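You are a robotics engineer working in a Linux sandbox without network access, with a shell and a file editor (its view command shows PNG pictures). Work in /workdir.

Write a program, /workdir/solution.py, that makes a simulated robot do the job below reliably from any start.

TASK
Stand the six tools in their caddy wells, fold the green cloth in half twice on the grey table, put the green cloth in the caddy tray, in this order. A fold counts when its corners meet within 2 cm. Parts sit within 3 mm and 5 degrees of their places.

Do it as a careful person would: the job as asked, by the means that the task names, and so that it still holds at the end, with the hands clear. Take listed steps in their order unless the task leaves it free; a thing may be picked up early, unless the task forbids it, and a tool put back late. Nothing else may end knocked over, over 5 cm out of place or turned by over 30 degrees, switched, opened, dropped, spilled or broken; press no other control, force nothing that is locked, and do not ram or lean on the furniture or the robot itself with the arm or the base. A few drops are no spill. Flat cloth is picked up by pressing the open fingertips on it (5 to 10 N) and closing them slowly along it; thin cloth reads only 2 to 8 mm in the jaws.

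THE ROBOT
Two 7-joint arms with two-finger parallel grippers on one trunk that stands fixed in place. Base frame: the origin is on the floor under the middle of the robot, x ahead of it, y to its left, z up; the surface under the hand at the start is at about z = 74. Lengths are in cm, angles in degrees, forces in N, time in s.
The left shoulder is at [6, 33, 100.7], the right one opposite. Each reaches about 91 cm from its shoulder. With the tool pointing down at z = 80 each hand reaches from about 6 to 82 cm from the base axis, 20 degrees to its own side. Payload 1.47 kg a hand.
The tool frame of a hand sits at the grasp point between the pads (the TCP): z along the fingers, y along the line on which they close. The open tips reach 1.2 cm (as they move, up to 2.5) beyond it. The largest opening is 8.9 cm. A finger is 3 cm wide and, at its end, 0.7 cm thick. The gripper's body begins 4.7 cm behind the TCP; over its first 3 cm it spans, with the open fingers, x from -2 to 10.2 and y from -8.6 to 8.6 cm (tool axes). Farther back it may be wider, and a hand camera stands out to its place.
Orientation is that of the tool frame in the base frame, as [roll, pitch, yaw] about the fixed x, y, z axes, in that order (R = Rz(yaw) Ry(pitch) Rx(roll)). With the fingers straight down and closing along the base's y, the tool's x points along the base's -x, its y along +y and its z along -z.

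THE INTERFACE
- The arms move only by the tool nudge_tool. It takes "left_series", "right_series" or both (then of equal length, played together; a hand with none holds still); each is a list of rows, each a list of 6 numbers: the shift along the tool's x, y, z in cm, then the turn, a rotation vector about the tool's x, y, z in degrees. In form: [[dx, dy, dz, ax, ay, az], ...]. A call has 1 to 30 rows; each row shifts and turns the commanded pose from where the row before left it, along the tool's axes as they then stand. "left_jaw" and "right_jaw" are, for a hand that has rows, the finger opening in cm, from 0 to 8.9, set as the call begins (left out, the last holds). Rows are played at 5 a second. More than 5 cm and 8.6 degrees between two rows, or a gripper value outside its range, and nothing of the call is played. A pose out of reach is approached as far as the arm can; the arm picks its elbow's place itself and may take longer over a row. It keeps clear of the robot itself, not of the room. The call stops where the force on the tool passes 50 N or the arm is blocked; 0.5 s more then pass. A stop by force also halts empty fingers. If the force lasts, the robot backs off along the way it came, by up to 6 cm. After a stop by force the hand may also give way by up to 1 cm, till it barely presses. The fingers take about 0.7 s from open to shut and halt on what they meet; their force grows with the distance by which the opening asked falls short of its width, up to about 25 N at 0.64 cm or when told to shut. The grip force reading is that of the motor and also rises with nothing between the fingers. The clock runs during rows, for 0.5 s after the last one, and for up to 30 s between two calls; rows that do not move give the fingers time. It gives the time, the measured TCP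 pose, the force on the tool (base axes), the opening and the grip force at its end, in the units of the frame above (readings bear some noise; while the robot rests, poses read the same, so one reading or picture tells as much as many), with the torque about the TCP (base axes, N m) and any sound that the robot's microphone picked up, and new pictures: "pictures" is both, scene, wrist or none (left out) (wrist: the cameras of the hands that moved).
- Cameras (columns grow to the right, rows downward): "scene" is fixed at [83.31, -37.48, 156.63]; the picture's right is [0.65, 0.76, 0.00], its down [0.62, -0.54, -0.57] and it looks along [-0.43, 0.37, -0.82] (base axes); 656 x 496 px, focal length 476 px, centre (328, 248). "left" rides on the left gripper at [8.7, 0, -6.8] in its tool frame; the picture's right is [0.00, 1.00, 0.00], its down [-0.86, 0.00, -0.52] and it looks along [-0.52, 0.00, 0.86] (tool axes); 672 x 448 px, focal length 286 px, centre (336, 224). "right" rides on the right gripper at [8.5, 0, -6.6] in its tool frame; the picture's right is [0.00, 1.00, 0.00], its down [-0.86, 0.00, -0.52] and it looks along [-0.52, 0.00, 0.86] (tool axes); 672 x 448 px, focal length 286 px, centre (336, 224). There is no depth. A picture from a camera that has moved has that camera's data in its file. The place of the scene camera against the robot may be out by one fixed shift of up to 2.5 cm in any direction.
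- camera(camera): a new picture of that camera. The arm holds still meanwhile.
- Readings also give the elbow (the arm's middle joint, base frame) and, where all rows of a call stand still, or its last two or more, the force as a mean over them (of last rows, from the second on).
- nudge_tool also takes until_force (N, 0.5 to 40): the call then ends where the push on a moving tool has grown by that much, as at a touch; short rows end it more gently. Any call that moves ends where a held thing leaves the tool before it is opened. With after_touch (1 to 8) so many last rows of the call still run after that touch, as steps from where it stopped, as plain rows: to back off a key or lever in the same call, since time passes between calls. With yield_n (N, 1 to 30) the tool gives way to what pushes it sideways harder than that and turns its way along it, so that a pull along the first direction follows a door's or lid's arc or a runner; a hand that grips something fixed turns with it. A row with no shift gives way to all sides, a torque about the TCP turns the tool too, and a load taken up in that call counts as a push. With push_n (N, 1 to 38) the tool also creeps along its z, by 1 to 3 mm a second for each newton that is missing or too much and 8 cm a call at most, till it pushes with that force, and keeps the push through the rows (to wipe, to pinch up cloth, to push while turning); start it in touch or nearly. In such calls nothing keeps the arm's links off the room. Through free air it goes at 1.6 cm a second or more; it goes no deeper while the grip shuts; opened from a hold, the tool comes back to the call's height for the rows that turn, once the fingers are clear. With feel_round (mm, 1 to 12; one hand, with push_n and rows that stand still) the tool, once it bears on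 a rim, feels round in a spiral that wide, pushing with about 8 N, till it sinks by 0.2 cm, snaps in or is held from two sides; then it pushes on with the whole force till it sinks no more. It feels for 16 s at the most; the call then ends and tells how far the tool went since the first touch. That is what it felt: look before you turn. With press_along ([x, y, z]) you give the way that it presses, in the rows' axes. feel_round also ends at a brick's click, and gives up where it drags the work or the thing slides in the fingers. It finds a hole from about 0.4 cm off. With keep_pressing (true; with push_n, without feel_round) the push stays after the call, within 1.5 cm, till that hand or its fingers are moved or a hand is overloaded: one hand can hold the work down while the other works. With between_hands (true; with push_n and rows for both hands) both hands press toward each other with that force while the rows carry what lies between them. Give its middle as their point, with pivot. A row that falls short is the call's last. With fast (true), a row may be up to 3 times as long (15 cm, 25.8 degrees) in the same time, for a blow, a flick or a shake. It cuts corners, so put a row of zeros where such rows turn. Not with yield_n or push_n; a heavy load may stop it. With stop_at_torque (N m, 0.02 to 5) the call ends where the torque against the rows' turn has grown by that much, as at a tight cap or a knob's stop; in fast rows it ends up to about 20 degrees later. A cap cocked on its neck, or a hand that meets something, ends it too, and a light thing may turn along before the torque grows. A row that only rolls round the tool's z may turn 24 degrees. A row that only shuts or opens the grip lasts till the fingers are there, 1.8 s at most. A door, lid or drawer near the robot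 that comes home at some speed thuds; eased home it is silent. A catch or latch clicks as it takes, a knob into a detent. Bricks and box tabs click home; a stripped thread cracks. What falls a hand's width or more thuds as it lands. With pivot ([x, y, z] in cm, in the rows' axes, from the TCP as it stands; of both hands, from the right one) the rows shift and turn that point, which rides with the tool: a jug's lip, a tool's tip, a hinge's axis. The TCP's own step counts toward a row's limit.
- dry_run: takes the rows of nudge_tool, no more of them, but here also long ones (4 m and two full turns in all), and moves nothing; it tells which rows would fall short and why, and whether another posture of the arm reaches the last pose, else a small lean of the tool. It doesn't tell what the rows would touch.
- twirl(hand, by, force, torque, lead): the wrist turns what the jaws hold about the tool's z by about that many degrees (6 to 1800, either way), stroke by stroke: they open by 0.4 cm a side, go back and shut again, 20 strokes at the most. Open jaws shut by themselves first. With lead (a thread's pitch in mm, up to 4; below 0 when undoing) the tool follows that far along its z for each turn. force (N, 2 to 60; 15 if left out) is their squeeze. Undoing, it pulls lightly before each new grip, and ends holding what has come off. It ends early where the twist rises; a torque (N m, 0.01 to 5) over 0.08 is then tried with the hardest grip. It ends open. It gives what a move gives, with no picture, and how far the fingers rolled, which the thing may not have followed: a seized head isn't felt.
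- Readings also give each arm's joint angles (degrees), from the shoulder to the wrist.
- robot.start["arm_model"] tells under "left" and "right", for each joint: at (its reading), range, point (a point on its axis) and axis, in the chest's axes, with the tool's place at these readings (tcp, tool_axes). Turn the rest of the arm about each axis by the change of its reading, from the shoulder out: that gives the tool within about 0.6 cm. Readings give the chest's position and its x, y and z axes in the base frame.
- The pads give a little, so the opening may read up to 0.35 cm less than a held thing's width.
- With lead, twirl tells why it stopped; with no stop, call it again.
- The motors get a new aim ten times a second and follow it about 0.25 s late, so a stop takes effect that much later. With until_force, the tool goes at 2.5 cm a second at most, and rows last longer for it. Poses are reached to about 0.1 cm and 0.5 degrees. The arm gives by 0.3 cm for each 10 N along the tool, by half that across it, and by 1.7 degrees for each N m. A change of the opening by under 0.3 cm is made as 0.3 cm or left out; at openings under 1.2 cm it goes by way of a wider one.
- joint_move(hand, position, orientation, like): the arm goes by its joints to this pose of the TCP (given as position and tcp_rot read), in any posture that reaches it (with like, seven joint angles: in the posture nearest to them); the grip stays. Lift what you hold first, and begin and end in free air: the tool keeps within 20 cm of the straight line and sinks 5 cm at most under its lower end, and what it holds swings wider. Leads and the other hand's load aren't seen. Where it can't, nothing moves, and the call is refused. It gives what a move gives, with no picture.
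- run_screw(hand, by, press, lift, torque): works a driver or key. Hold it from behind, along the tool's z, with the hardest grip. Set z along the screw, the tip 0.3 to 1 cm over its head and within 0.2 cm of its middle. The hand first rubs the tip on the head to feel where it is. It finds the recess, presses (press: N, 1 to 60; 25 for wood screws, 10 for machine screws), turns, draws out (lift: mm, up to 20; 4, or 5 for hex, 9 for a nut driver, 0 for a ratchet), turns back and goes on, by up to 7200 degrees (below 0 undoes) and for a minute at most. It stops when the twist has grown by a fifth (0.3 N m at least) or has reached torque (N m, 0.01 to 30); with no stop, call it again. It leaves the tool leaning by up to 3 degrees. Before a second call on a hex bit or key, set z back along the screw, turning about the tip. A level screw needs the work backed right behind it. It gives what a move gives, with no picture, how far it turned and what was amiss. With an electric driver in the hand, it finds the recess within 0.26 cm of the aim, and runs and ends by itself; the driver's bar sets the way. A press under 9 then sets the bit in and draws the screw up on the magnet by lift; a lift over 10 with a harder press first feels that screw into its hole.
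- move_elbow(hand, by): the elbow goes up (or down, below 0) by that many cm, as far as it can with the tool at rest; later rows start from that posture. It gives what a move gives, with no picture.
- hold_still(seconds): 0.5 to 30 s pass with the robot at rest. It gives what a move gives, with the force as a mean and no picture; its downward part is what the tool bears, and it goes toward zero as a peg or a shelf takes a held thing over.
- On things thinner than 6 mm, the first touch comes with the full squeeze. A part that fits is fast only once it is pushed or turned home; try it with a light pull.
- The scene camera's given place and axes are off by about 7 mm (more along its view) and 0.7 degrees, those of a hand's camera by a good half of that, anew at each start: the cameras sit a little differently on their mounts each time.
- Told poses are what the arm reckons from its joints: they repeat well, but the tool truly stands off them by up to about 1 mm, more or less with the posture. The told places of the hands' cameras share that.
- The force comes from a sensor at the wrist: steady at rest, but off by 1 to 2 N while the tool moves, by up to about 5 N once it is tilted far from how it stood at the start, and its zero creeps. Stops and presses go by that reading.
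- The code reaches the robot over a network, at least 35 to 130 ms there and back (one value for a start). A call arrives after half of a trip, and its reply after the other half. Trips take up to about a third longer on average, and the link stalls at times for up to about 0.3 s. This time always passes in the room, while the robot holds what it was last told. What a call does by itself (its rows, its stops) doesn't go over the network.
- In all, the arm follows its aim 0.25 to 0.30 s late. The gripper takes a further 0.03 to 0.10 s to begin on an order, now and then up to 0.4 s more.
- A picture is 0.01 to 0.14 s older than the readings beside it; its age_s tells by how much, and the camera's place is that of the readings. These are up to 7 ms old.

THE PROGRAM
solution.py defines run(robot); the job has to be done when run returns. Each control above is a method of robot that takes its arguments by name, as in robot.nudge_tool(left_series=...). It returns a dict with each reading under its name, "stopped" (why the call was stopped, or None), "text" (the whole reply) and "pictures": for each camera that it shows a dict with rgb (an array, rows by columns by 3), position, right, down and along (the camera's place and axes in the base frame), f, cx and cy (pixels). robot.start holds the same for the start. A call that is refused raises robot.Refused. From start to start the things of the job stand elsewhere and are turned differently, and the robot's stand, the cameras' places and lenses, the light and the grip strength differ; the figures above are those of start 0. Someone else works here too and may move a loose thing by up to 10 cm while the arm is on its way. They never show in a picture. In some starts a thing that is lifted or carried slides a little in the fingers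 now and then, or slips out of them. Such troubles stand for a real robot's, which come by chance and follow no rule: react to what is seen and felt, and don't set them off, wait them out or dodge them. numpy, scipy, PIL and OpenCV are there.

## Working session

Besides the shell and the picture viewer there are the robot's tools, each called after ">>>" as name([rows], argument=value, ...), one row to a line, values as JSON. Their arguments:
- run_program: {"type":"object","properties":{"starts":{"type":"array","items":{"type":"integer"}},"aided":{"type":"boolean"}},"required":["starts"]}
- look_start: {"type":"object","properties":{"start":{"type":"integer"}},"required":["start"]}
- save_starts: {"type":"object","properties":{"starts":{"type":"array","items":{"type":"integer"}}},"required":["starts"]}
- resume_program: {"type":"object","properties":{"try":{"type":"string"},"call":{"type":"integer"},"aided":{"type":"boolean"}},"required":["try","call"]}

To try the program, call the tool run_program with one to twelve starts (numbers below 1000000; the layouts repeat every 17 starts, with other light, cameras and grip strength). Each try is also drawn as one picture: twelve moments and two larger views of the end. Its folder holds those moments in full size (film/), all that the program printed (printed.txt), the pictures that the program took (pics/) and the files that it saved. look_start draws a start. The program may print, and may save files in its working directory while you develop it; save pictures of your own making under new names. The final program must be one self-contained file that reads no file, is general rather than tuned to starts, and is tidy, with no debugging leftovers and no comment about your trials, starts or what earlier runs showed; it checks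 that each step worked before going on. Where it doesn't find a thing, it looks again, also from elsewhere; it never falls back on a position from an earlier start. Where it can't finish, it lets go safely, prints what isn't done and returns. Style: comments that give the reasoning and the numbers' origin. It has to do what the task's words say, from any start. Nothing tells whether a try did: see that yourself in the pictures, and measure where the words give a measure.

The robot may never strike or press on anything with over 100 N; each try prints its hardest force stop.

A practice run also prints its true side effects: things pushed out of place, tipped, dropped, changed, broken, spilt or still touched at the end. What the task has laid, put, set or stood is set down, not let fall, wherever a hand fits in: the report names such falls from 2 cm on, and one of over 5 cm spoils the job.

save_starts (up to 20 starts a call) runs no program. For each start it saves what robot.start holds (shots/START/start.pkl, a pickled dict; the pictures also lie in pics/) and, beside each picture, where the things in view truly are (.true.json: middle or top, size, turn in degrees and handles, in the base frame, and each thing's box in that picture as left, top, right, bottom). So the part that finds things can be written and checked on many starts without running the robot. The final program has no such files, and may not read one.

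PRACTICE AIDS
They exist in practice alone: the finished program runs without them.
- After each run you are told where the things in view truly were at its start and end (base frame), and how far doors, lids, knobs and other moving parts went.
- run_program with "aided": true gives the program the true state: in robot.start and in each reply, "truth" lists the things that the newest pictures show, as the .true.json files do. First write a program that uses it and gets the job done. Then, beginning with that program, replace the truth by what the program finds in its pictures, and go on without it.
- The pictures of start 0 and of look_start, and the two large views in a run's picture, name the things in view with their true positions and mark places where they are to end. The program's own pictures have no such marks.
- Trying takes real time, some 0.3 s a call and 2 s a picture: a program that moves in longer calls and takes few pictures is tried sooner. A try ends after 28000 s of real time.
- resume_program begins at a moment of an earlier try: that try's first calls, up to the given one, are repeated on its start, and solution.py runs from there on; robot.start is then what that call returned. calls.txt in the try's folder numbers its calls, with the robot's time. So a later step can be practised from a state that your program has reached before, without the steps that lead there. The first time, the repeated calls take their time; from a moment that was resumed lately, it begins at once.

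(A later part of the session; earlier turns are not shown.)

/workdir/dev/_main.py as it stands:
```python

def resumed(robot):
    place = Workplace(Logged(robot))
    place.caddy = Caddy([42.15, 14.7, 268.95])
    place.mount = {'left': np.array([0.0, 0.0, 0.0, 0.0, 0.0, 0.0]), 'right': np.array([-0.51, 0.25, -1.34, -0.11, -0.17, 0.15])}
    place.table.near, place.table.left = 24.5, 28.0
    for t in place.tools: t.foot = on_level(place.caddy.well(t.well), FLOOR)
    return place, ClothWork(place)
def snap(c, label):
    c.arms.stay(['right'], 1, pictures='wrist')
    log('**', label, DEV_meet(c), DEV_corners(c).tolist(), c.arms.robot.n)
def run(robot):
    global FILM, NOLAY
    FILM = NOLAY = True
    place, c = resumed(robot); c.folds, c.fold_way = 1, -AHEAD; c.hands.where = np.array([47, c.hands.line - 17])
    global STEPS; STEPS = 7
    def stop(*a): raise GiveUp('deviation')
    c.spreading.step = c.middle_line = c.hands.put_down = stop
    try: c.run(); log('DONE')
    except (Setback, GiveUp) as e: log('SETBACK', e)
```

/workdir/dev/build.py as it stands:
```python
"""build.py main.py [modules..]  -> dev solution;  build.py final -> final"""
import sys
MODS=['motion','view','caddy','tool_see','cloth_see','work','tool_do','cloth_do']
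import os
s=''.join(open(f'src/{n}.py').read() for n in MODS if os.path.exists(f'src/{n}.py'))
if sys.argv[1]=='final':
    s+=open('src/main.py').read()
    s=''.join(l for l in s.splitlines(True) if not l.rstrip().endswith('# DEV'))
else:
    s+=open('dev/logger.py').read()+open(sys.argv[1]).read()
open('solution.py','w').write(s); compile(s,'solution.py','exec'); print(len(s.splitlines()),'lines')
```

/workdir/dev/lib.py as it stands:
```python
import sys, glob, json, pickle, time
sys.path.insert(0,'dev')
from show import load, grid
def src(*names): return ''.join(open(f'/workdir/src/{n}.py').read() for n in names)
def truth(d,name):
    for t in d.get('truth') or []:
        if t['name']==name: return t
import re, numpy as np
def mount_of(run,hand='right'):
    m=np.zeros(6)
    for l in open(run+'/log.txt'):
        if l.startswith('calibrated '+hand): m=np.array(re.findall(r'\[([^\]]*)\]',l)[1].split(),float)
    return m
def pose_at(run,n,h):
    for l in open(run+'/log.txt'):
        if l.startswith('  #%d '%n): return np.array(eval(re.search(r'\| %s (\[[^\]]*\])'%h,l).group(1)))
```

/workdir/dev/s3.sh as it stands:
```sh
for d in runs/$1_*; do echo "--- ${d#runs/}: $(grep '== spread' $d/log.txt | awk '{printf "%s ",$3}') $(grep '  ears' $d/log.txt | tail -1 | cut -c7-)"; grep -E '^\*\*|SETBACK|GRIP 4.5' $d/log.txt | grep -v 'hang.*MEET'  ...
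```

```bash
cd /workdir; cat dev/r1.py dev/mk.py; grep -vE '^      ' runs/048_start0/log.txt | cut -c1-230 | tail -60
```

```text
def run(robot):
    global FILM, NOLAY
    FILM = NOLAY = True
    place, c = resumed(robot); c.folds, c.fold_way = 1, -AHEAD; c.hands.where = np.array([47, c.hands.line - 17])
    global STEPS; STEPS = 7
    def stop(*a): raise GiveUp('deviation')
    c.spreading.step = c.middle_line = c.hands.put_down = stop
    try: c.run(); log('DONE')
    except (Setback, GiveUp) as e: log('SETBACK', e)
"""mk.py RUN main.py : dev build for resuming RUN, with the calibration from its log"""
from lib import *
import subprocess
run='runs/'+sys.argv[1]
L=[l for l in open(run+'/log.txt') if l.startswith('calibrated')][-1]
place=np.array(re.findall(r'\[([^\]]*)\]',L)[0].split(),float).tolist(); near,left=map(float,L.split()[-2:])
head=f'''
def resumed(robot):
    place = Workplace(Logged(robot))
    place.caddy = Caddy({place})
    place.mount = {{'left': np.array({mount_of(run,'left').tolist()}), 'right': np.array({mount_of(run).tolist()})}}
    place.table.near, place.table.left = {near}, {left}
    for t in place.tools: t.foot = on_level(place.caddy.well(t.well), FLOOR)
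    return place, ClothWork(place)
def snap(c, label):
    c.arms.stay(['right'], 1, pictures='wrist')
    log('**', label, DEV_meet(c), DEV_corners(c).tolist(), c.arms.robot.n)
'''
open('dev/_main.py','w').write(head+open(sys.argv[2]).read())
subprocess.run(['python3','dev/build.py','dev/_main.py'])
  at edge -24.68072362532496 90.5 [  50.4 -292.6]
  #6 nudge w16 t268.6 right_jaw=4.0  | r [47.23, -36.88, 85.09, -179.6, 0.1, 0.1] 14 F[0.1, 0.1, -0.3] g4.0 0.0 j7 39.1
  same right 1.0
  PINCH r B 9.4 closing off diag 42 lean 0
  #7 nudge w21 t272.8 until_force=4 right_jaw=4.0  | r [47.09, -36.78, 76.48, -179.6, 0.1, 0.2] 6 F[0.2, -0.2, -0.4] g4.0 0.0 j7 42.6
  #8 nudge w28 t274.9 until_force=3 TOUCH | r [47.25, -36.87, 74.16, -179.6, -0.2, -0.2] 7 F[-0.2, 0.2, 0.8] g4.0 0.1 j7 43.7
  #9 nudge w31 t275.8 push_n=4  | r [47.21, -36.82, 74.15, -179.6, -0.1, -0.2] 1 F[0.6, -0.4, 2.0] g4.0 0.4 j7 43.8
  #10 nudge w53 t280.9 push_n=4  | r [28.9, -54.45, 74.12, -274.1, 0.11, 0.19] 22 F[0.9, 1.7, 5.6] g4.0 0.4 j7 100.6
  #11 nudge w58 t282.1   | r [28.79, -54.58, 77.97, -274.1, 0.11, 0.09] 3 F[0.4, 0.1, -0.6] g4.0 0.1 j7 96.7
  #12 nudge w63 t286.6 right_jaw=8.9  | r [31.69, -53.54, 104.03, -180.02, 17.9, -0.1] 19 F[-0.1, 0.1, -0.4] g8.87 0.0 j7 9.2
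  corners [[-7.5, -15.8, 0.2], [-7.5, 15.6, 0.2], [-7.4, -15.9, 0.1], [-7.3, 15.4, -0.9]]
== fold1 496 [16.12 31.34  0.65] MEET [0.2, 1.1, 31.2, 31.3, 31.3, 31.4] [67.57 -3.46] 12
  at edge 1.880131844292297 1.4999999999999925 [ 23.34 -55.72]
  #13 nudge w67 t290.4 right_jaw=6.0  | r [30.4, -55.51, 88.12, -268.49, 10.0, 0.16] 15 F[0.2, 0.2, -0.2] g6.0 0.1 j7 86.8
  same right 1.0
  #14 nudge w70 t293.1   | r [20.36, -55.73, 78.08, -268.73, 67.98, 1.76] 9 F[0.3, -0.1, 0.0] g6.0 0.1 j7 9.5
  #15 nudge w80 t298.2 until_force=4  | r [24.74, -55.7, 76.49, -268.73, 67.88, 1.76] 10 F[0.0, 0.2, -0.2] g6.0 0.1 j7 12.8
  #16 nudge w85 t299.2 right_jaw=3.7  | r [24.14, -55.74, 75.75, -268.26, 67.99, 1.42] 1 F[0.4, 0.1, 0.1] g3.67 0.0 j7 10.6
  #17 nudge w91 t300.6 right_jaw=1.5  | r [23.59, -55.67, 74.69, -268.23, 67.86, 2.35] 1 F[0.3, 0.0, 0.0] g1.48 0.1 j7 9.3
  #18 nudge w96 t301.5 right_jaw=0.0  | r [23.49, -55.69, 74.22, -268.57, 68.28, 1.84] 1 F[0.9, -0.5, 4.6] g0.27 25.1 j7 8.1
** gripped 2 0.27 18
  #19 nudge w128 t306.8   | r [50.97, -55.18, 75.6, -268.6, -40.19, -0.98] 23 F[0.2, 0.2, -0.7] g0.27 24.8 j7 92.6
  #20 nudge w132 t307.8 right_jaw=2.0  | r [50.96, -55.16, 75.59, -268.6, -40.19, -0.98] 1 F[0.1, 0.0, -0.4] g1.96 0.0 j7 92.6
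  #21 nudge w136 t309.1   | r [54.94, -55.12, 75.84, -269.08, -38.37, -1.8] 3 F[0.3, -0.2, -0.8] g1.96 0.0 j7 88.2
  #22 nudge w137 t310.4   | r [54.99, -55.05, 79.78, -268.95, -38.17, -1.78] 3 F[0.1, -0.1, -0.6] g1.96 0.1 j7 87.5
  #23 nudge w140 t313.1   | r [55.0, -55.1, 100.03, -268.6, -0.1, 0.2] 10 F[0.0, -0.1, -0.6] g1.96 0.1 j7 92.9
  #24 joint w143 t315.9 hand=right position=[42.0, -36.0, 106.5] like=[-4.763641690726178, 0.0, 0.0, 110.0, 0.0, 75.0, -4.763641690726189] orientation=[180.0, 0.0, 1.2722218725854067e-14]  | r [41.93, -35.99, 103.95, -180.0, -0.2,
  #25 nudge w147 t318.3 right_jaw=8.9  | r [39.39, -55.11, 97.95, -180.07, 18.1, 0.17] 8 F[-0.4, 0.2, -0.5] g8.87 0.1 j7 -34.0
  corners [[-7.3, 8.0, 1.2], [-7.5, 8.0, 0.6], [-8.1, 7.5, 0.2], [-8.1, 7.4, 0.1]]
== fold2 254 [15.84 16.18  0.5 ] MEET [0.1, 0.6, 0.8, 0.9, 1.3, 1.4] [67.39  4.2 ] 25
  at edge -29.41418420608123 137.49999999999997 [ 271.3  -259.81]
  #26 nudge w150 t320.3 right_jaw=4.0  | r [46.02, -53.27, 85.04, -177.4, -0.09, -0.2] 6 F[0.0, 0.2, -0.5] g3.96 0.0 j7 -30.4
  same right 1.0
  PINCH r C 9.8 closing off diag 42 lean 0
  #27 nudge w154 t324.4 until_force=4 right_jaw=4.0  | r [45.98, -53.35, 76.47, -177.4, 0.19, 0.21] 6 F[0.1, -0.1, -0.6] g3.96 0.1 j7 -36.1
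  #28 nudge w160 t326.6 until_force=3 TOUCH | r [46.04, -53.33, 74.29, -177.5, 0.19, 0.21] 7 F[0.0, 0.1, 0.9] g3.96 0.0 j7 -37.7
  #29 nudge w164 t327.4 push_n=4  | r [46.0, -53.3, 74.27, -177.5, 0.3, 0.11] 1 F[0.7, -0.5, 1.7] g4.0 0.0 j7 -37.7
  #30 nudge w200 t333.7 push_n=4  | r [30.47, -55.46, 74.23, -315.0, 0.07, 0.07] 28 F[1.4, 1.1, 4.8] g4.0 0.4 j7 92.2
  #31 nudge w207 t335.0   | r [30.37, -55.52, 78.04, -315.1, -0.0, 0.0] 3 F[0.2, -0.1, -0.4] g3.96 0.1 j7 101.6
  #32 nudge w216 t340.5 right_jaw=8.9  | r [28.61, -55.49, 98.02, -180.13, 17.6, -0.23] 24 F[0.2, 0.1, -0.2] g8.87 0.0 j7 -11.8
  corners [[-6.9, 7.7, 0.5], [-7.2, 7.6, -0.4], [-7.6, 7.0, -1.0], [-7.3, 6.8, -1.5]]
== fold2 254 [15.88 16.24  0.79] MEET [0.6, 0.9, 1.0, 1.4, 1.8, 2.3] [70.2 -9.7] 32
  at edge 2.9157697712325223 0.999999999999999 [ 23.34 -55.56]
  tray plan 7.199999999999999 0.9074802717881585 [ 24.98   3.06  96.98 -46.05   0.     0.  ] [ 42.03  19.5   76.8  -46.05   0.     0.  ] 43.949999999999996
  #33 nudge w220 t344.2   | l [21.92, 62.01, 103.89, 150.0, 0.22, -0.01] 14 F[0.2, 0.2, -0.1] g1.48 0.0 j7 -52.9
  #34 nudge w225 t347.9 right_jaw=6.0  | r [30.43, -55.37, 88.2, -268.83, 10.19, 0.51] 15 F[0.1, -0.2, -0.2] g6.0 0.0 j7 64.5
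  same right 1.0
  #35 nudge w229 t350.5   | r [20.31, -55.63, 78.08, -269.07, 67.99, 0.85] 9 F[-0.2, -0.2, -0.1] g6.0 0.0 j7 -6.5
  #36 nudge w240 t355.6 until_force=4  | r [24.73, -55.51, 76.52, -269.07, 67.89, 0.85] 10 F[0.1, -0.1, -0.1] g6.0 0.0 j7 -2.4
  #37 nudge w248 t357.1 right_jaw=3.7  | r [24.09, -55.57, 75.69, -268.77, 68.18, 1.59] 1 F[0.1, -0.1, -0.2] g3.67 0.0 j7 -4.2
  #38 nudge w254 t358.5 right_jaw=1.5  | r [23.67, -55.53, 74.66, -269.07, 67.89, 0.85] 1 F[0.0, 0.1, 0.0] g1.48 0.0 j7 -4.8
  #39 nudge w263 t359.9 right_jaw=0.0  | r [23.56, -55.5, 74.41, -268.5, 68.98, 1.81] 1 F[1.6, -0.7, 7.8] g0.48 24.9 j7 -6.3
** gripped 4 0.48 39
  #40 nudge w302 t364.6   | r [37.74, -55.55, 106.41, -269.3, -0.8, 0.39] 20 F[0.3, -0.1, -0.7] g0.44 25.0 j7 68.5
  #41 joint w314 t366.4 hand=right position=[50.0, -22.0, 109.58381654087052] like=[14.036243467926479, 0.0, 0.0, 110.0, 0.0, 75.0, 64.03624346792648] orientation=[180.0, 0.0, -49.99999999999998]  | r [50.01, -21.85, 107.01, -230.
** joints [13.3, -4.7, 0.8, 101.1, 0.1, 83.5, 64.3]
  #42 nudge w365 t373.1   | r [26.13, 1.7, 107.08, -54.7, 0.16, 0.12] 30 F[0.0, 0.1, -0.5] g0.44 25.0 j7 -68.1
  #43 nudge w382 t375.7   | r [24.94, 2.84, 96.98, -46.2, 0.07, 0.07] 10 F[0.1, 0.1, -0.7] g0.44 24.9 j7 -74.5
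** hang MEET [0.3, 0.5, 1.4, 1.6, 1.7, 1.9] [47.9, -13.8, 13.1, 126.4, 3.3, 66.9, -74.5]
SETBACK test
```

```bash
cd /workdir; for f in runs/0{29,3?}_*/log.txt; do grep -B2 -E "SETBACK.*(get there|get to)" $f | grep -E '#[0-9]|      >' | sed "s|^|${f:5:11} |" | cut -c1-250; done | head -60
```

```text
029_start2/       > right hand out of reach, approached as far as the arm can: row 1 (row 1: joint 4 at its end (1 is at the shoulder); short by 1.8 cm and 0.0 degrees)
029_start2/       > right hand out of reach, approached as far as the arm can: row 1 (row 1: joint 4 at its end (1 is at the shoulder); short by 1.6 cm and 0.0 degrees)
029_start2/       > right hand out of reach, approached as far as the arm can: row 1 (row 1: joint 4 at its end (1 is at the shoulder); short by 1.7 cm and 0.0 degrees)
029_start3/       > right hand out of reach, approached as far as the arm can: row 1 (row 1: the arm would meet the robot's body; short by 2.0 cm and 0.0 degrees)
029_start3/       > right hand out of reach, approached as far as the arm can: row 1 (row 1: the arm would meet the robot's body; short by 2.0 cm and 0.0 degrees)
029_start3/       > right hand out of reach, approached as far as the arm can: row 1 (row 1: the arm would meet the robot's body; short by 2.0 cm and 0.0 degrees)
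029_start3/       > right hand out of reach, approached as far as the arm can: row 1 (row 1: the arm would meet the robot's body; short by 2.0 cm and 0.0 degrees)
029_start3/       > right hand out of reach, approached as far as the arm can: row 1 (row 1: the arm would meet the robot's body; short by 2.0 cm and 0.0 degrees)
029_start3/       > right hand out of reach, approached as far as the arm can: row 1 (row 1: the arm would meet the robot's body; short by 2.0 cm and 0.0 degrees)
029_start3/       > right hand out of reach, approached as far as the arm can: row 1 (row 1: the arm would meet the robot's body; short by 2.0 cm and 0.0 degrees)
029_start5/       > right hand out of reach, approached as far as the arm can: row 1 (row 1: the arm would meet the robot's body; short by 1.9 cm and 0.0 degrees)
029_start5/       > right hand out of reach, approached as far as the arm can: row 1 (row 1: the arm would meet the robot's body; short by 1.9 cm and 0.0 degrees)
029_start5/       > right hand out of reach, approached as far as the arm can: row 1 (row 1: the arm would meet the robot's body; short by 1.9 cm and 0.0 degrees)
029_start5/       > right hand out of reach, approached as far as the arm can: row 1 (row 1: the arm would meet the robot's body; short by 1.9 cm and 0.0 degrees)
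029_start5/       > right hand out of reach, approached as far as the arm can: row 1 (row 1: the arm would meet the robot's body; short by 1.9 cm and 0.0 degrees)
029_start5/       > right hand out of reach, approached as far as the arm can: row 1 (row 1: the arm would meet the robot's body; short by 1.9 cm and 0.0 degrees)
029_start5/       > right hand out of reach, approached as far as the arm can: row 1 (row 1: the arm would meet the robot's body; short by 1.9 cm and 0.0 degrees)
029_start7/   #215 nudge w1604 t542.6   | r [43.12, -3.99, 93.2, -179.22, 2.66, 3.23] 6 F[0.1, 0.1, 0.0] g0.76 18.5 j7 171.6
029_start7/       > right hand out of reach, approached as far as the arm can: row 5 (row 5: joint 6, 7 at its end (1 is at the shoulder); short by 1.4 cm and 6.0 degrees)
029_start7/       > right hand out of reach, approached as far as the arm can: row 4 (row 4: joint 6, 7 at its end (1 is at the shoulder); short by 0.7 cm and 3.0 degrees)
029_start7/       > right hand out of reach, approached as far as the arm can: row 4 (row 4: joint 6, 7 at its end (1 is at the shoulder); short by 0.7 cm and 3.0 degrees)
029_start8/       > right hand out of reach, approached as far as the arm can: row 12 (row 12: joint 6, 7 at its end (1 is at the shoulder); short by 0.7 cm and 2.0 degrees)
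029_start8/       > right hand out of reach, approached as far as the arm can: row 12 (row 12: joint 6, 7 at its end (1 is at the shoulder); short by 2.1 cm and 6.0 degrees)
029_start8/       > right hand out of reach, approached as far as the arm can: row 12 (row 12: joint 6, 7 at its end (1 is at the shoulder); short by 2.0 cm and 6.0 degrees)
029_start8/       > right hand out of reach, approached as far as the arm can: row 12 (row 12: joint 6, 7 at its end (1 is at the shoulder); short by 1.7 cm and 5.0 degrees)
029_start8/       > right hand out of reach, approached as far as the arm can: row 12 (row 12: joint 6, 7 at its end (1 is at the shoulder); short by 1.1 cm and 4.0 degrees)
033_start6/   #192 nudge w1060 t437.7   | l [41.54, -14.02, 79.45, 90.22, 12.3, -0.15] 18 F[0.1, -0.2, -0.1] g0.25 27.8 j7 -1.1 | r [40.43, -42.56, 78.53, -269.5, 14.1, 0.12] 18 F[-0.3, -1.1, -0.9] g0.22 27.9 j7 15.0
033_start6/       > left hand out of reach, approached as far as the arm can: row 14 (row 14: the arm would meet the other arm; short by 1.4 cm and 2.0 degrees)
033_start7/       > left hand out of reach, approached as far as the arm can: row 18 (row 18: the arm would meet the other arm; short by 3.6 cm and 0.0 degrees)
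036_start1/   #95 nudge w609 t254.5   | l [36.24, -36.01, 86.08, 178.34, 22.1, -0.45] 9 F[0.0, -0.2, -0.2] g4.54 0.0 j7 74.5 | r [51.35, -37.74, 85.98, -181.49, -9.8, 0.16] 9 F[0.3, 0.0, 0.1] g4.46 0.1 j7 -1.2
036_start1/       > left hand out of reach, approached as far as the arm can: row 5 (row 5: the arm is stretched; short by 1.0 cm and 0.0 degrees)
036_start8/   #122 nudge w756 t256.9   | l [47.14, -24.77, 91.47, 148.86, 18.3, -11.28] 30 F[0.0, 0.0, 0.0] g0.32 27.5 j7 36.5 | r [56.86, -30.42, 91.42, -209.1, -8.21, 4.57] 30 F[-0.4, -0.2, -0.4] g0.49 4.5 j7 -143.9
036_start8/       > right hand out of reach, approached as far as the arm can: row 14 (row 14: joint 1, 6 at its end (1 is at the shoulder); short by 0.5 cm and 2.0 degrees)
037_start14   #49 nudge w225 t122.7 until_force=4 left_jaw=4.2 right_jaw=4.2  | l [41.23, -25.71, 75.95, 141.4, 0.14, 0.02] 2 F[-0.2, 0.2, -0.2] g4.2 0.1 j7 19.6 | r [27.55, -41.74, 76.97, -218.7, -0.13, -0.16] 2 F[0.5, 0.0, 0.1] g4.2 0.1 j7 70.3
037_start14       > right hand out of reach, approached as far as the arm can: row 1 (row 1: the arm would meet the robot's body; short by 0.6 cm and 0.0 degrees)
037_start14   #62 nudge w245 t148.1 until_force=4 left_jaw=4.2 right_jaw=4.2  | l [41.29, -25.63, 75.77, 141.6, 0.0, 0.0] 2 F[-0.1, 0.4, 0.0] g4.2 0.1 j7 20.0 | r [27.47, -41.62, 76.68, -218.3, -0.16, 0.12] 2 F[0.3, 0.2, -0.2] g4.2 0.1 j7 71.0
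037_start14       > right hand out of reach, approached as far as the arm can: row 1 (row 1: the arm would meet the robot's body; short by 0.6 cm and 0.0 degrees)
037_start14   #75 nudge w266 t172.7 until_force=4 left_jaw=4.2 right_jaw=4.2  | l [41.17, -25.58, 75.93, 141.7, -0.05, -0.22] 2 F[0.1, 0.2, 0.0] g4.2 0.0 j7 20.5 | r [27.41, -41.69, 77.37, -218.5, -0.05, -0.22] 2 F[0.3, 0.1, 0.1] g4.2 0.0 j7 70.2
037_start14       > right hand out of reach, approached as far as the arm can: row 1 (row 1: the arm would meet the robot's body; short by 0.7 cm and 0.0 degrees)
037_start14   #88 nudge w287 t196.9 until_force=4 left_jaw=4.2 right_jaw=4.2  | l [41.25, -25.56, 76.0, 141.5, 0.08, -0.06] 2 F[-0.6, 0.5, 0.2] g4.2 0.1 j7 20.8 | r [27.46, -41.71, 77.07, -218.5, 0.0, 0.0] 2 F[0.3, -0.2, 0.0] g4.2 0.1 j7 70.3
037_start14       > right hand out of reach, approached as far as the arm can: row 1 (row 1: the arm would meet the robot's body; short by 0.7 cm and 0.0 degrees)
```

```bash
cd /workdir; bash dev/s3.sh 037 | cut -c1-220 | grep -E '^---|aim1|fold1|SETBACK' ; grep -h -A1 -B1 '== fold1' runs/03[67]_*/log.txt | grep -E 'fold1|corners' | cut -c1-160 | head -60
```

```text
--- 037_start0: 260 485 939 985   A0.4/0.6 B0.1/0.3 C0.7/0.5 D0.6/0.2
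 GRIP 4.5 10 0.36 | aim1 -0.1 -0.0 |  GRIP 4.5 8 0.27 0.27 | fold1 16.1 31.8 A(0.1 0.1 0.2) B(0.2 0.1 0.5) 101
slide 6.0 [-0.1 -1.6] [-0.1 -1.6] | fold1 16.1 31.7 A(0.1 0.0 0.2) B(0.3 0.1 0.5) 109
slide 6.0 [-0.2 -1.5] [-0.2 -1.6] | fold1 16.1 31.8 A(0.1 0.0 0.1) B(0.3 0.2 0.5) 117
--- 037_start10: 207 628 933 957 960 976   A0.1/0.0 B0.4/0.4 C0.6/0.6 D2.5/1.3
 GRIP 4.5 10 0.69 | aim1 0.9 0.2 |  GRIP 4.5 8 0.26 0.26 | fold1 16.2 31.5 D(-1.6 -1.0 0.2) C(-0.2 0.1 0.2) 137
slide 6.0 [1.1 0.9] [1. 0.] | fold1 16.1 31.8 D(-1.5 -1.1 0.2) C(-0.1 0.0 0.2) 145
slide 6.0 [1. 0.9] [0.9 0.1] | fold1 16.0 31.8 D(-1.5 -1.1 0.2) C(-0.2 0.0 0.1) 153
--- 037_start12: 203 449 569 870 855 901   A0.3/0.6 B1.9/1.9 C2.8/1.0 D0.4/0.5
--- 037_start13: 233 367 980   A0.3/0.1 B1.2/0.9 C0.4/0.5 D0.2/0.5
 GRIP 4.5 10 0.0 | aim1 -0.3 0.2 |  GRIP 4.5 8 0.24 0.24 | fold1 16.0 31.6 A(0.3 0.6 1.9) D(0.4 -0.1 0.3) 78
slide 1.5 [-0.6 -0.5] [-0.4 0.] | fold1 16.1 31.6 A(0.4 0.6 1.9) D(0.5 0.0 0.3) 86
slide 1.5 [-0.7 -0.5] [-0.5 -0.1] | fold1 16.1 31.6 A(0.4 0.6 1.9) D(0.4 0.0 0.3) 94
--- 037_start14: 259 449 448 448 448 448  
 GRIP 4.5 10 0.17 | SETBACK a hand doesn't get to the cloth
SETBACK a hand doesn't get to the cloth
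SETBACK a hand doesn't get to the cloth
SETBACK a hand doesn't get to the cloth
--- 037_start15: 263 552 929 987   A0.5/0.5 B0.5/0.1 C0.5/0.3 D0.4/0.2
aim1 0.1 0.5 |  GRIP 4.5 8 0.35 0.25 | fold1 16.4 32.0 A(-1.5 0.6 0.4) B(-1.3 -2.9 1.0) 86
slide 6.0 [0.3 -0.1] [0.9 2.5] | fold1 16.2 31.9 A(-1.4 0.7 0.3) B(-1.6 -2.8 0.9) 94
slide 6.0 [0.3 -0.1] [0.8 2.5] | fold1 16.2 31.9 A(-1.3 0.7 0.3) B(-1.9 -2.6 0.9) 102
--- 037_start16: 193 750 959 921 985   A0.3/0.3 B0.5/0.4 C0.4/0.5 D1.0/0.9
aim1 0.5 0.3 |  GRIP 4.5 8 0.29 0.24 | fold1 16.9 31.9 D(-1.4 -2.2 0.3) C(-0.6 -2.5 0.1) 104
slide 3.0 [0.9 2.3] [0.9 2.5] | fold1 16.9 32.0 D(-1.4 -2.1 0.3) C(-0.7 -2.4 0.1) 112
slide 3.0 [1. 2.2] [1. 2.4] | fold1 16.9 32.0 D(-1.4 -2.0 0.3) C(-0.7 -2.4 0.1) 120
--- 037_start2: 238 512 974   A0.2/0.1 B0.0/0.1 C0.1/0.1 D0.2/0.2
aim1 0.4 0.6 |  GRIP 4.5 8 0.6 0.39 | fold1 16.1 31.7 A(0.9 0.2 0.4) B(0.7 0.1 0.6) 67
slide 3.0 [-0.8 -0.2] [-0.8 -0.1] | fold1 16.0 31.8 A(0.8 0.2 0.4) B(0.6 0.2 0.6) 75
slide 3.0 [-0.7 -0.2] [-0.7 -0.2] | fold1 16.0 31.9 A(0.8 0.3 0.4) B(0.6 0.2 0.6) 83
--- 037_start3: 242 529 540 982   A0.4/0.5 B0.2/0.1 C0.4/0.2 D0.2/0.2
aim1 0.3 0.3 |  GRIP 4.5 8 0.71 0.24 | fold1 16.0 31.8 A(0.7 -0.1 0.1) B(0.5 0.3 0.8) 83
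slide 3.0 [-0.6 0.] [-0.5 -0.3] | fold1 16.0 32.0 A(0.8 0.0 0.1) B(0.5 0.3 0.9) 91
slide 3.0 [-0.6 -0.] [-0.6 -0.3] | fold1 16.0 32.0 A(0.7 0.1 0.1) B(0.4 0.3 0.8) 99
--- 037_start6: 228 493 968   A0.9/0.5 B0.9/0.6 C0.4/0.2 D0.4/0.3
 GRIP 4.5 10 0.29 | aim1 0.3 0.6 |  GRIP 4.5 8 0.43 0.25 | fold1 16.0 31.9 A(0.4 0.4 1.0) B(0.7 0.0 0.8) 75
slide 6.0 [-0.7 -1.8] [-0.7 -1.6] | fold1 16.0 31.9 A(0.4 0.4 1.0) B(0.8 0.0 0.9) 83
slide 6.0 [-0.7 -1.9] [-0.7 -1.6] | fold1 16.0 31.8 A(0.4 0.3 1.0) B(0.7 0.0 0.9) 91
--- 037_start7: 214 465 840 901 920 941   A3.1/0.5 B2.6/1.6 C0.3/0.3 D0.0/0.1
--- 037_start8: 250 609 828 986   A0.5/0.1 B0.2/0.0 C0.2/0.3 D0.1/0.3
aim1 0.6 0.4 |  GRIP 4.5 8 0.24 0.28 | fold1 16.1 31.6 A(0.1 -0.2 0.9) B(0.3 0.1 0.3) 85
  corners [[-8.0, 15.7, 0.9], [-7.9, -15.8, 0.7], [-7.9, 16.1, 0.3], [-7.7, -15.5, 0.1]]
== fold1 505 [16.06 31.76  0.29] MEET [0.7, 0.7, 31.2, 31.5, 31.6, 31.9] [43.12  0.14] 92
  corners [[-5.3, -16.0, 0.6], [-8.0, 15.0, 0.3], [-7.6, 16.5, 0.1], [-8.3, -15.2, 0.1]]
== fold1 512 [16.34 31.99  0.73] MEET [1.5, 3.2, 30.2, 31.2, 31.6, 32.5] [-29.48 -23.38] 93
  corners [[-5.4, -16.0, 0.6], [-8.1, 15.1, 0.3], [-7.6, 16.5, 0.1], [-8.4, -15.2, 0.1]]
== fold1 507 [16.27 31.85  0.81] MEET [1.5, 3.2, 30.2, 31.2, 31.6, 32.5] [-29.48 -23.34] 102
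  corners [[-7.5, -15.7, 1.0], [-5.6, -14.0, 0.8], [-7.3, 14.0, 0.3], [-7.3, 16.0, 0.2]]
== fold1 503 [16.21 31.86  0.72] MEET [2.0, 2.6, 28.0, 29.7, 30.0, 31.7] [33.14 -8.12] 130
  corners [[-7.5, 16.1, 0.8], [-7.4, -15.4, 0.5], [-7.5, -15.7, 0.1], [-7.3, 16.0, 0.1]]
== fold1 486 [16.11 31.52  1.65] MEET [0.5, 0.7, 31.4, 31.5, 31.7, 31.8] [-14.66  35.45] 107
  corners [[-7.5, -14.8, 1.1], [-5.1, 16.3, 1.0], [-8.3, 15.5, 0.2], [-7.2, -16.1, 0.1]]
== fold1 514 [16.61 31.75  0.69] MEET [1.7, 3.4, 30.3, 31.3, 31.6, 32.6] [36.92 26.29] 86
  corners [[-7.4, -15.8, 0.7], [-7.4, 15.2, 0.3], [-7.2, 16.1, 0.1], [-7.4, -15.7, 0.1]]
== fold1 502 [16.16 31.63  0.63] MEET [0.6, 0.9, 30.9, 31.0, 31.8, 31.9] [-38.38  -7.22] 86
  corners [[-7.7, 15.4, 0.4], [-6.9, -16.2, 0.1], [-7.6, 16.3, 0.1], [-7.8, -15.1, 0.1]]
== fold1 506 [15.88 32.22  0.9 ] MEET [1.0, 1.4, 30.5, 31.4, 31.6, 32.5] [-31.7    6.19] 87
  corners [[-7.7, 15.2, 0.8], [-7.3, 16.6, 0.4], [-6.0, -16.4, 0.1], [-7.4, -14.8, 0.1]]
== fold1 505 [16.01 32.07  1.07] MEET [1.5, 2.1, 30.0, 31.4, 31.7, 33.0] [-28.86  23.12] 75
  corners [[-6.2, 16.2, 0.7], [-7.9, 16.1, 0.7], [-7.9, -15.3, 0.5], [-7.6, -15.2, 0.3]]
== fold1 499 [15.99 31.71  0.5 ] MEET [0.4, 1.7, 31.3, 31.4, 31.5, 31.6] [-42.08   1.26] 68
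  corners [[-8.3, 14.8, 0.3], [-7.9, -13.9, 0.3], [-5.3, 17.2, 0.2], [-6.4, -17.0, 0.1]]
== fold1 522 [16.4  33.    1.57] MEET [3.5, 3.8, 28.7, 31.2, 31.9, 34.2] [-35.62   4.29] 73
  corners [[-6.1, 0.7, 0.4], [-5.5, -2.3, 0.1], [-7.8, -0.1, 0.1], [-7.0, -1.0, 0.1]]
== fold1 144 [16.25  9.97  1.73] MEET [1.2, 1.9, 2.0, 2.0, 3.1, 3.2] [-36.73  -5.52] 134
```

```bash
cd /workdir; cat dev/lib.py dev/crop.py dev/top.py dev/edge.py | cut -c1-220; ls viz | head -50
```

```text
import sys, glob, json, pickle, time
sys.path.insert(0,'dev')
from show import load, grid
def src(*names): return ''.join(open(f'/workdir/src/{n}.py').read() for n in names)
def truth(d,name):
    for t in d.get('truth') or []:
        if t['name']==name: return t
import re, numpy as np
def mount_of(run,hand='right'):
    m=np.zeros(6)
    for l in open(run+'/log.txt'):
        if l.startswith('calibrated '+hand): m=np.array(re.findall(r'\[([^\]]*)\]',l)[1].split(),float)
    return m
def pose_at(run,n,h):
    for l in open(run+'/log.txt'):
        if l.startswith('  #%d '%n): return np.array(eval(re.search(r'\| %s (\[[^\]]*\])'%h,l).group(1)))
"""crop.py cols scale run:calls[:cams] ... : crop round the green"""
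from lib import *
import os, cv2
ims=[]; S=int(os.environ.get('S',400))
for a in sys.argv[2:]:
    parts=a.split(':')+['','']
    for run in sorted(glob.glob('runs/'+parts[0])):
        if parts[1].startswith('@'): sel=[int(l.split()[-1]) for l in open(run+'/log.txt') if l.startswith('** '+parts[1][1:])]
        else: sel=[n for t in parts[1].split(',') for n in range(int(t.partition('-')[0]),int(t.partition('-')[2] or t)+1)]
        for n in sel:
            if not glob.glob(f'{run}/r{n:03d}.pkl'): continue
            d=load(f'{run}/r{n:03d}.pkl')
            for cam,p in d['pictures'].items():
                if cam[0] not in (parts[2] or 'r'): continue
                f=cv2.GaussianBlur(p['rgb'].astype(np.float32)/255,(0,0),1); m=((f[...,1]-np.maximum(f[...,0],f[...,2]))/(f[...,1]+.12)>0.2).astype(np.uint8)
                m=cv2.morphologyEx(m,cv2.MORPH_OPEN,np.ones((5,5)))
                if not m.any(): continue
                x,y,w,h=cv2.boundingRect(m); r=max(w,h)*0.56; s=S/2/r
                M=np.array([[s,0,S/2-s*(x+w/2)],[0,s,S/2-s*(y+h/2)]])
                im=cv2.warpAffine(np.ascontiguousarray(p['rgb'][...,::-1]),M,(S,S),flags=cv2.INTER_CUBIC); im=np.clip(im*1.25,0,255).astype(np.uint8)
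                t=truth(d,'green cloth')
                if t:
                    for j,C in enumerate(np.array(t['own_corners'])):
                        v=C-p['position']; q=np.array([p['cx'],p['cy']])+p['f']*np.array([v@p['right'],v@p['down']])/(v@p['along']); q=M@np.r_[q,1]
                        cv2.circle(im,tuple(q.astype(int)),2,(0,0,255),-1); cv2.putText(im,'ABCD'[j],tuple((q+(4,-4)).astype(int)),0,0.4,(0,0,200),1)
                cv2.putText(im,run[5:8]+' s'+run[14:]+' #%d'%n+cam[0],(3,13),0,0.45,(0,0,0),1); ims.append(im)
grid(ims,int(sys.argv[1]),1,'viz/a.png'); print(len(ims))
"""top.py cols run:calls[:cams] ... : cloth as seen from above, true corners in red, found corners with doubt"""
from lib import *
exec(src('motion','view','caddy','cloth_see'))
np.set_printoptions(precision=1,suppress=True,linewidth=200)
import os
HALF=float(os.environ.get("HALF",25))
def top(d,c,label,half=HALF,px=160/HALF*float(os.environ.get("Z",1))):
    v=View(d['pictures'][c]); o=Outline(v,TABLE+0.1); t=truth(d,'green cloth')
    mid=(o.points.min(0)+o.points.max(0))/2 if o.area else np.array([45,-35])
    st=np.arange(-half,half,1/px); G=np.stack(np.meshgrid(mid[0]-st,mid[1]-st,indexing='ij'),-1)
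    im=np.clip(sample(v.rgb,v.pixels(on_level(G,TABLE+.1)))*170,0,255).astype(np.uint8)[...,::-1].copy()
    to=lambda p:(int((mid[1]-p[1]+half)*px),int((mid[0]-p[0]+half)*px))
    if t:
        for k,p in enumerate(t['own_corners']): cv2.circle(im,to(v.on_plane(v.pixels(p),TABLE+.1)),3,(0,0,255),-1 if p[2]<74.25 else 1); cv2.putText(im,'ABCD'[k],np.add(to(p),(-12,-3)),0,0.4,(0,0,200),1)
    for k in o.corners:
        if k.doubt<3: cv2.putText(im,'%.1f'%k.doubt,np.add(to(k.point),(3,10)),0,0.4,(160,0,0),1)
    cv2.putText(im,label+' a%d'%o.area,(3,13),0,0.45,(0,0,0),1); return im
if __name__=='__main__':
    ims=[]
    for a in sys.argv[2:]:
        parts=a.split(':')+['','']
        for run in sorted(glob.glob('runs/'+parts[0])):
            if parts[1] in ('','=='):
                sel=[int(l.split()[-1]) for l in open(run+'/log.txt') if l.startswith('== ') and l.split()[-1].isdigit()]
                if not parts[1]: sel=[int(f[-7:-4]) for f in sorted(glob.glob(run+'/r[0-9]*.pkl'))]
            else:
                sel=[n for t in parts[1].split(',') for n in range(int(t.partition('-')[0]),int(t.partition('-')[2] or t)+1)]
            for n in sel:
                if not glob.glob(f'{run}/r{n:03d}.pkl'): continue
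                d=load(f'{run}/r{n:03d}.pkl')
                for c in d['pictures']:
                    if c[0] in (parts[2] or 'lr'): ims.append(top(d,c,run[14:]+' #%d%s'%(n,c[0])))
    grid(ims,int(sys.argv[1]),1,'viz/a.png'); print(len(ims))
def jl(c, label): log('** joints', label, c.arms.reading['right_joint angles'], c.arms.reading['right_elbow'], c.arms.robot.n)
def tow(c, outline, point, way, goal, goal_way, opening=4.0):
    """press at the point, and slide and turn it"""
    hands, arms = c.hands, c.arms
    turn = wrap(heading(goal_way) - heading(way))
    best = max(((min(free_yaw('right', point, heading(way) + k)[1], free_yaw('right', goal, heading(way) + k + turn)[1]) - 500 * (abs(free_yaw('right', goal, heading(way) + k + turn)[0] - free_yaw('right', point, heading
    yaw = free_yaw('right', point, heading(way) + best[1])[0]
    p = pose(point, TABLE, yaw)
    hands.touch_down({'right': p}, outline, opening); arms.stay(['right'], 1, push_n=4)
    z = arms.pose('right')[2]
    arms.move(right=pose(goal, z, yaw + turn), step=1.2, turn=5, push_n=4)
    jl(c, 'towed'); hands.rise(['right'])
def face(c, point, u, yaw, lean=65, film=False):
    hands, arms = c.hands, c.arms
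    def P(on, z, l, g=0): return pose(point + (on + g / 2 * np.cos(np.radians(l))) * u, TABLE + z + g / 2 * np.sin(np.radians(l)), yaw, l * u)
    c.place.go(right=c.place.way_to('right', P(8, 14, 10)), jaw=5.5)
    c.place.go(right=[P(0, 10, 40), P(-5, 2, lean, 5.5)], step=3); jl(c, 'leant')
    arms.move(right=[P(-5, -3.2, lean, 5.5), P(0, -3.2, lean, 5.5), P(0, 0, lean, 5.5)], step=1.2, until_force=4, look=film); jl(c, 'in ' + str(arms.pose('right')))
    for g in (3.5, 1.5, 0): arms.move(right=P(0, 0.1, lean, g), jaw=g, step=1.2, look=film and g < 2)
    hands.held = {'right': 4.5}; log('** gripped', arms.gap('right'))
def p1(c, outline, box, e=5.5, over=3.0, y=-58, lean=40, s_end=12.6, z_end=1.8, film=False, wide=2.0, comb=4):
    hands, arms = c.hands, c.arms; near = NEAR
    out = across(box.way); order(c, box, -out); rel(c, 'fold1')
    point = box.to_base((-box.length / 2 + e + 1, box.width / 2 - 7))
    tow(c, outline, point, out, np.array([near - over + 7, y + 1]), -AHEAD)
    hands.where, c.fold_way = np.array([near + 13, y + 2]), -RIGHT
    outline, box = see(c); u = -across(box.way); c.u, c.v = u, -box.way; rel(c, 'towed')
    C = DEV_corners(c); corner = C[c.stack[:2], :2].mean(0); edge = corner - e * c.v
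    log('** overhang', near - edge[0], heading(u))
    point = edge + (near - 0.4 - edge[0]) * u; depth = dist(point, edge)
    yaw = free_yaw('right', point + 15 * u, heading(c.v) + 180)[0]
    face(c, point, u, yaw, film=film)
    c.ref0 = DEV_corners(c)[c.stack[3]]; goal = DEV_corners(c)[c.stack[2:], :2].mean(0) - e * c.v
    L = CLOTH / 2; mid = goal - L * u; r = L - depth - 0.4
    def P(s, z, l): return pose(mid + s * u, TABLE + z, yaw, -l * u)
    path = [P(-0.9 * r, 0.35 * r, -45), P(-0.55 * r, 0.75 * r, -15), P(0, 0.97 * r, 20), P(0.5 * r, 0.83 * r, lean), P(0.82 * r, 0.52 * r, lean), P(r + s_end - 12.6, z_end, lean)]
    if film:
        for k, p in enumerate(path):
            hands.carry(right=p, step=2)
            if k > 1: shot(c, 'path%d' % k, k == 5)
    else:
        hands.carry(right=path, step=2, rest=1, look=True); rel(c, 'laid')
    jl(c, 'laid')
    arms.stay(['right'], jaw=wide); hands.held = {}
    if film: shot(c, 'open')
    arms.move(right=arms.pose('right') + pose(comb * u, 0, 0), step=1.5)
    arms.move(right=[arms.pose('right') + pose((0, 0), 5, 0), pose(goal, CLEAR + 2, yaw)], step=3)
    hands.where = mid + L / 2 * u; c.folds, c.fold_way = 2, -u
    o, b = see(c); rel(c, 'fold2 %.1f %.1f' % (b.length, b.width))
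    return o, b
def run(robot):
    global NEAR
    place, c = resumed(robot); c.folds, c.fold_way = 1, -AHEAD; c.hands.where = np.array([47, c.hands.line - 17])
    NEAR = 19 if place.table.near < 22 else 24; log('** near', place.table.near, place.table.left)
    try:
        o, box = see(c); o, box = p1(c, o, box, **VARIANT[0])
    except (Setback, GiveUp) as e: log('SETBACK', e); jl(c, 'end')
a.png
b.png
cal008.pkl
```

```bash
cd /workdir; S=500 python3 dev/crop.py 3 037_start15:86 037_start16:104 037_start10:137 037_start0:101 037_start13:78 037_start6:75
```

```text
6
```

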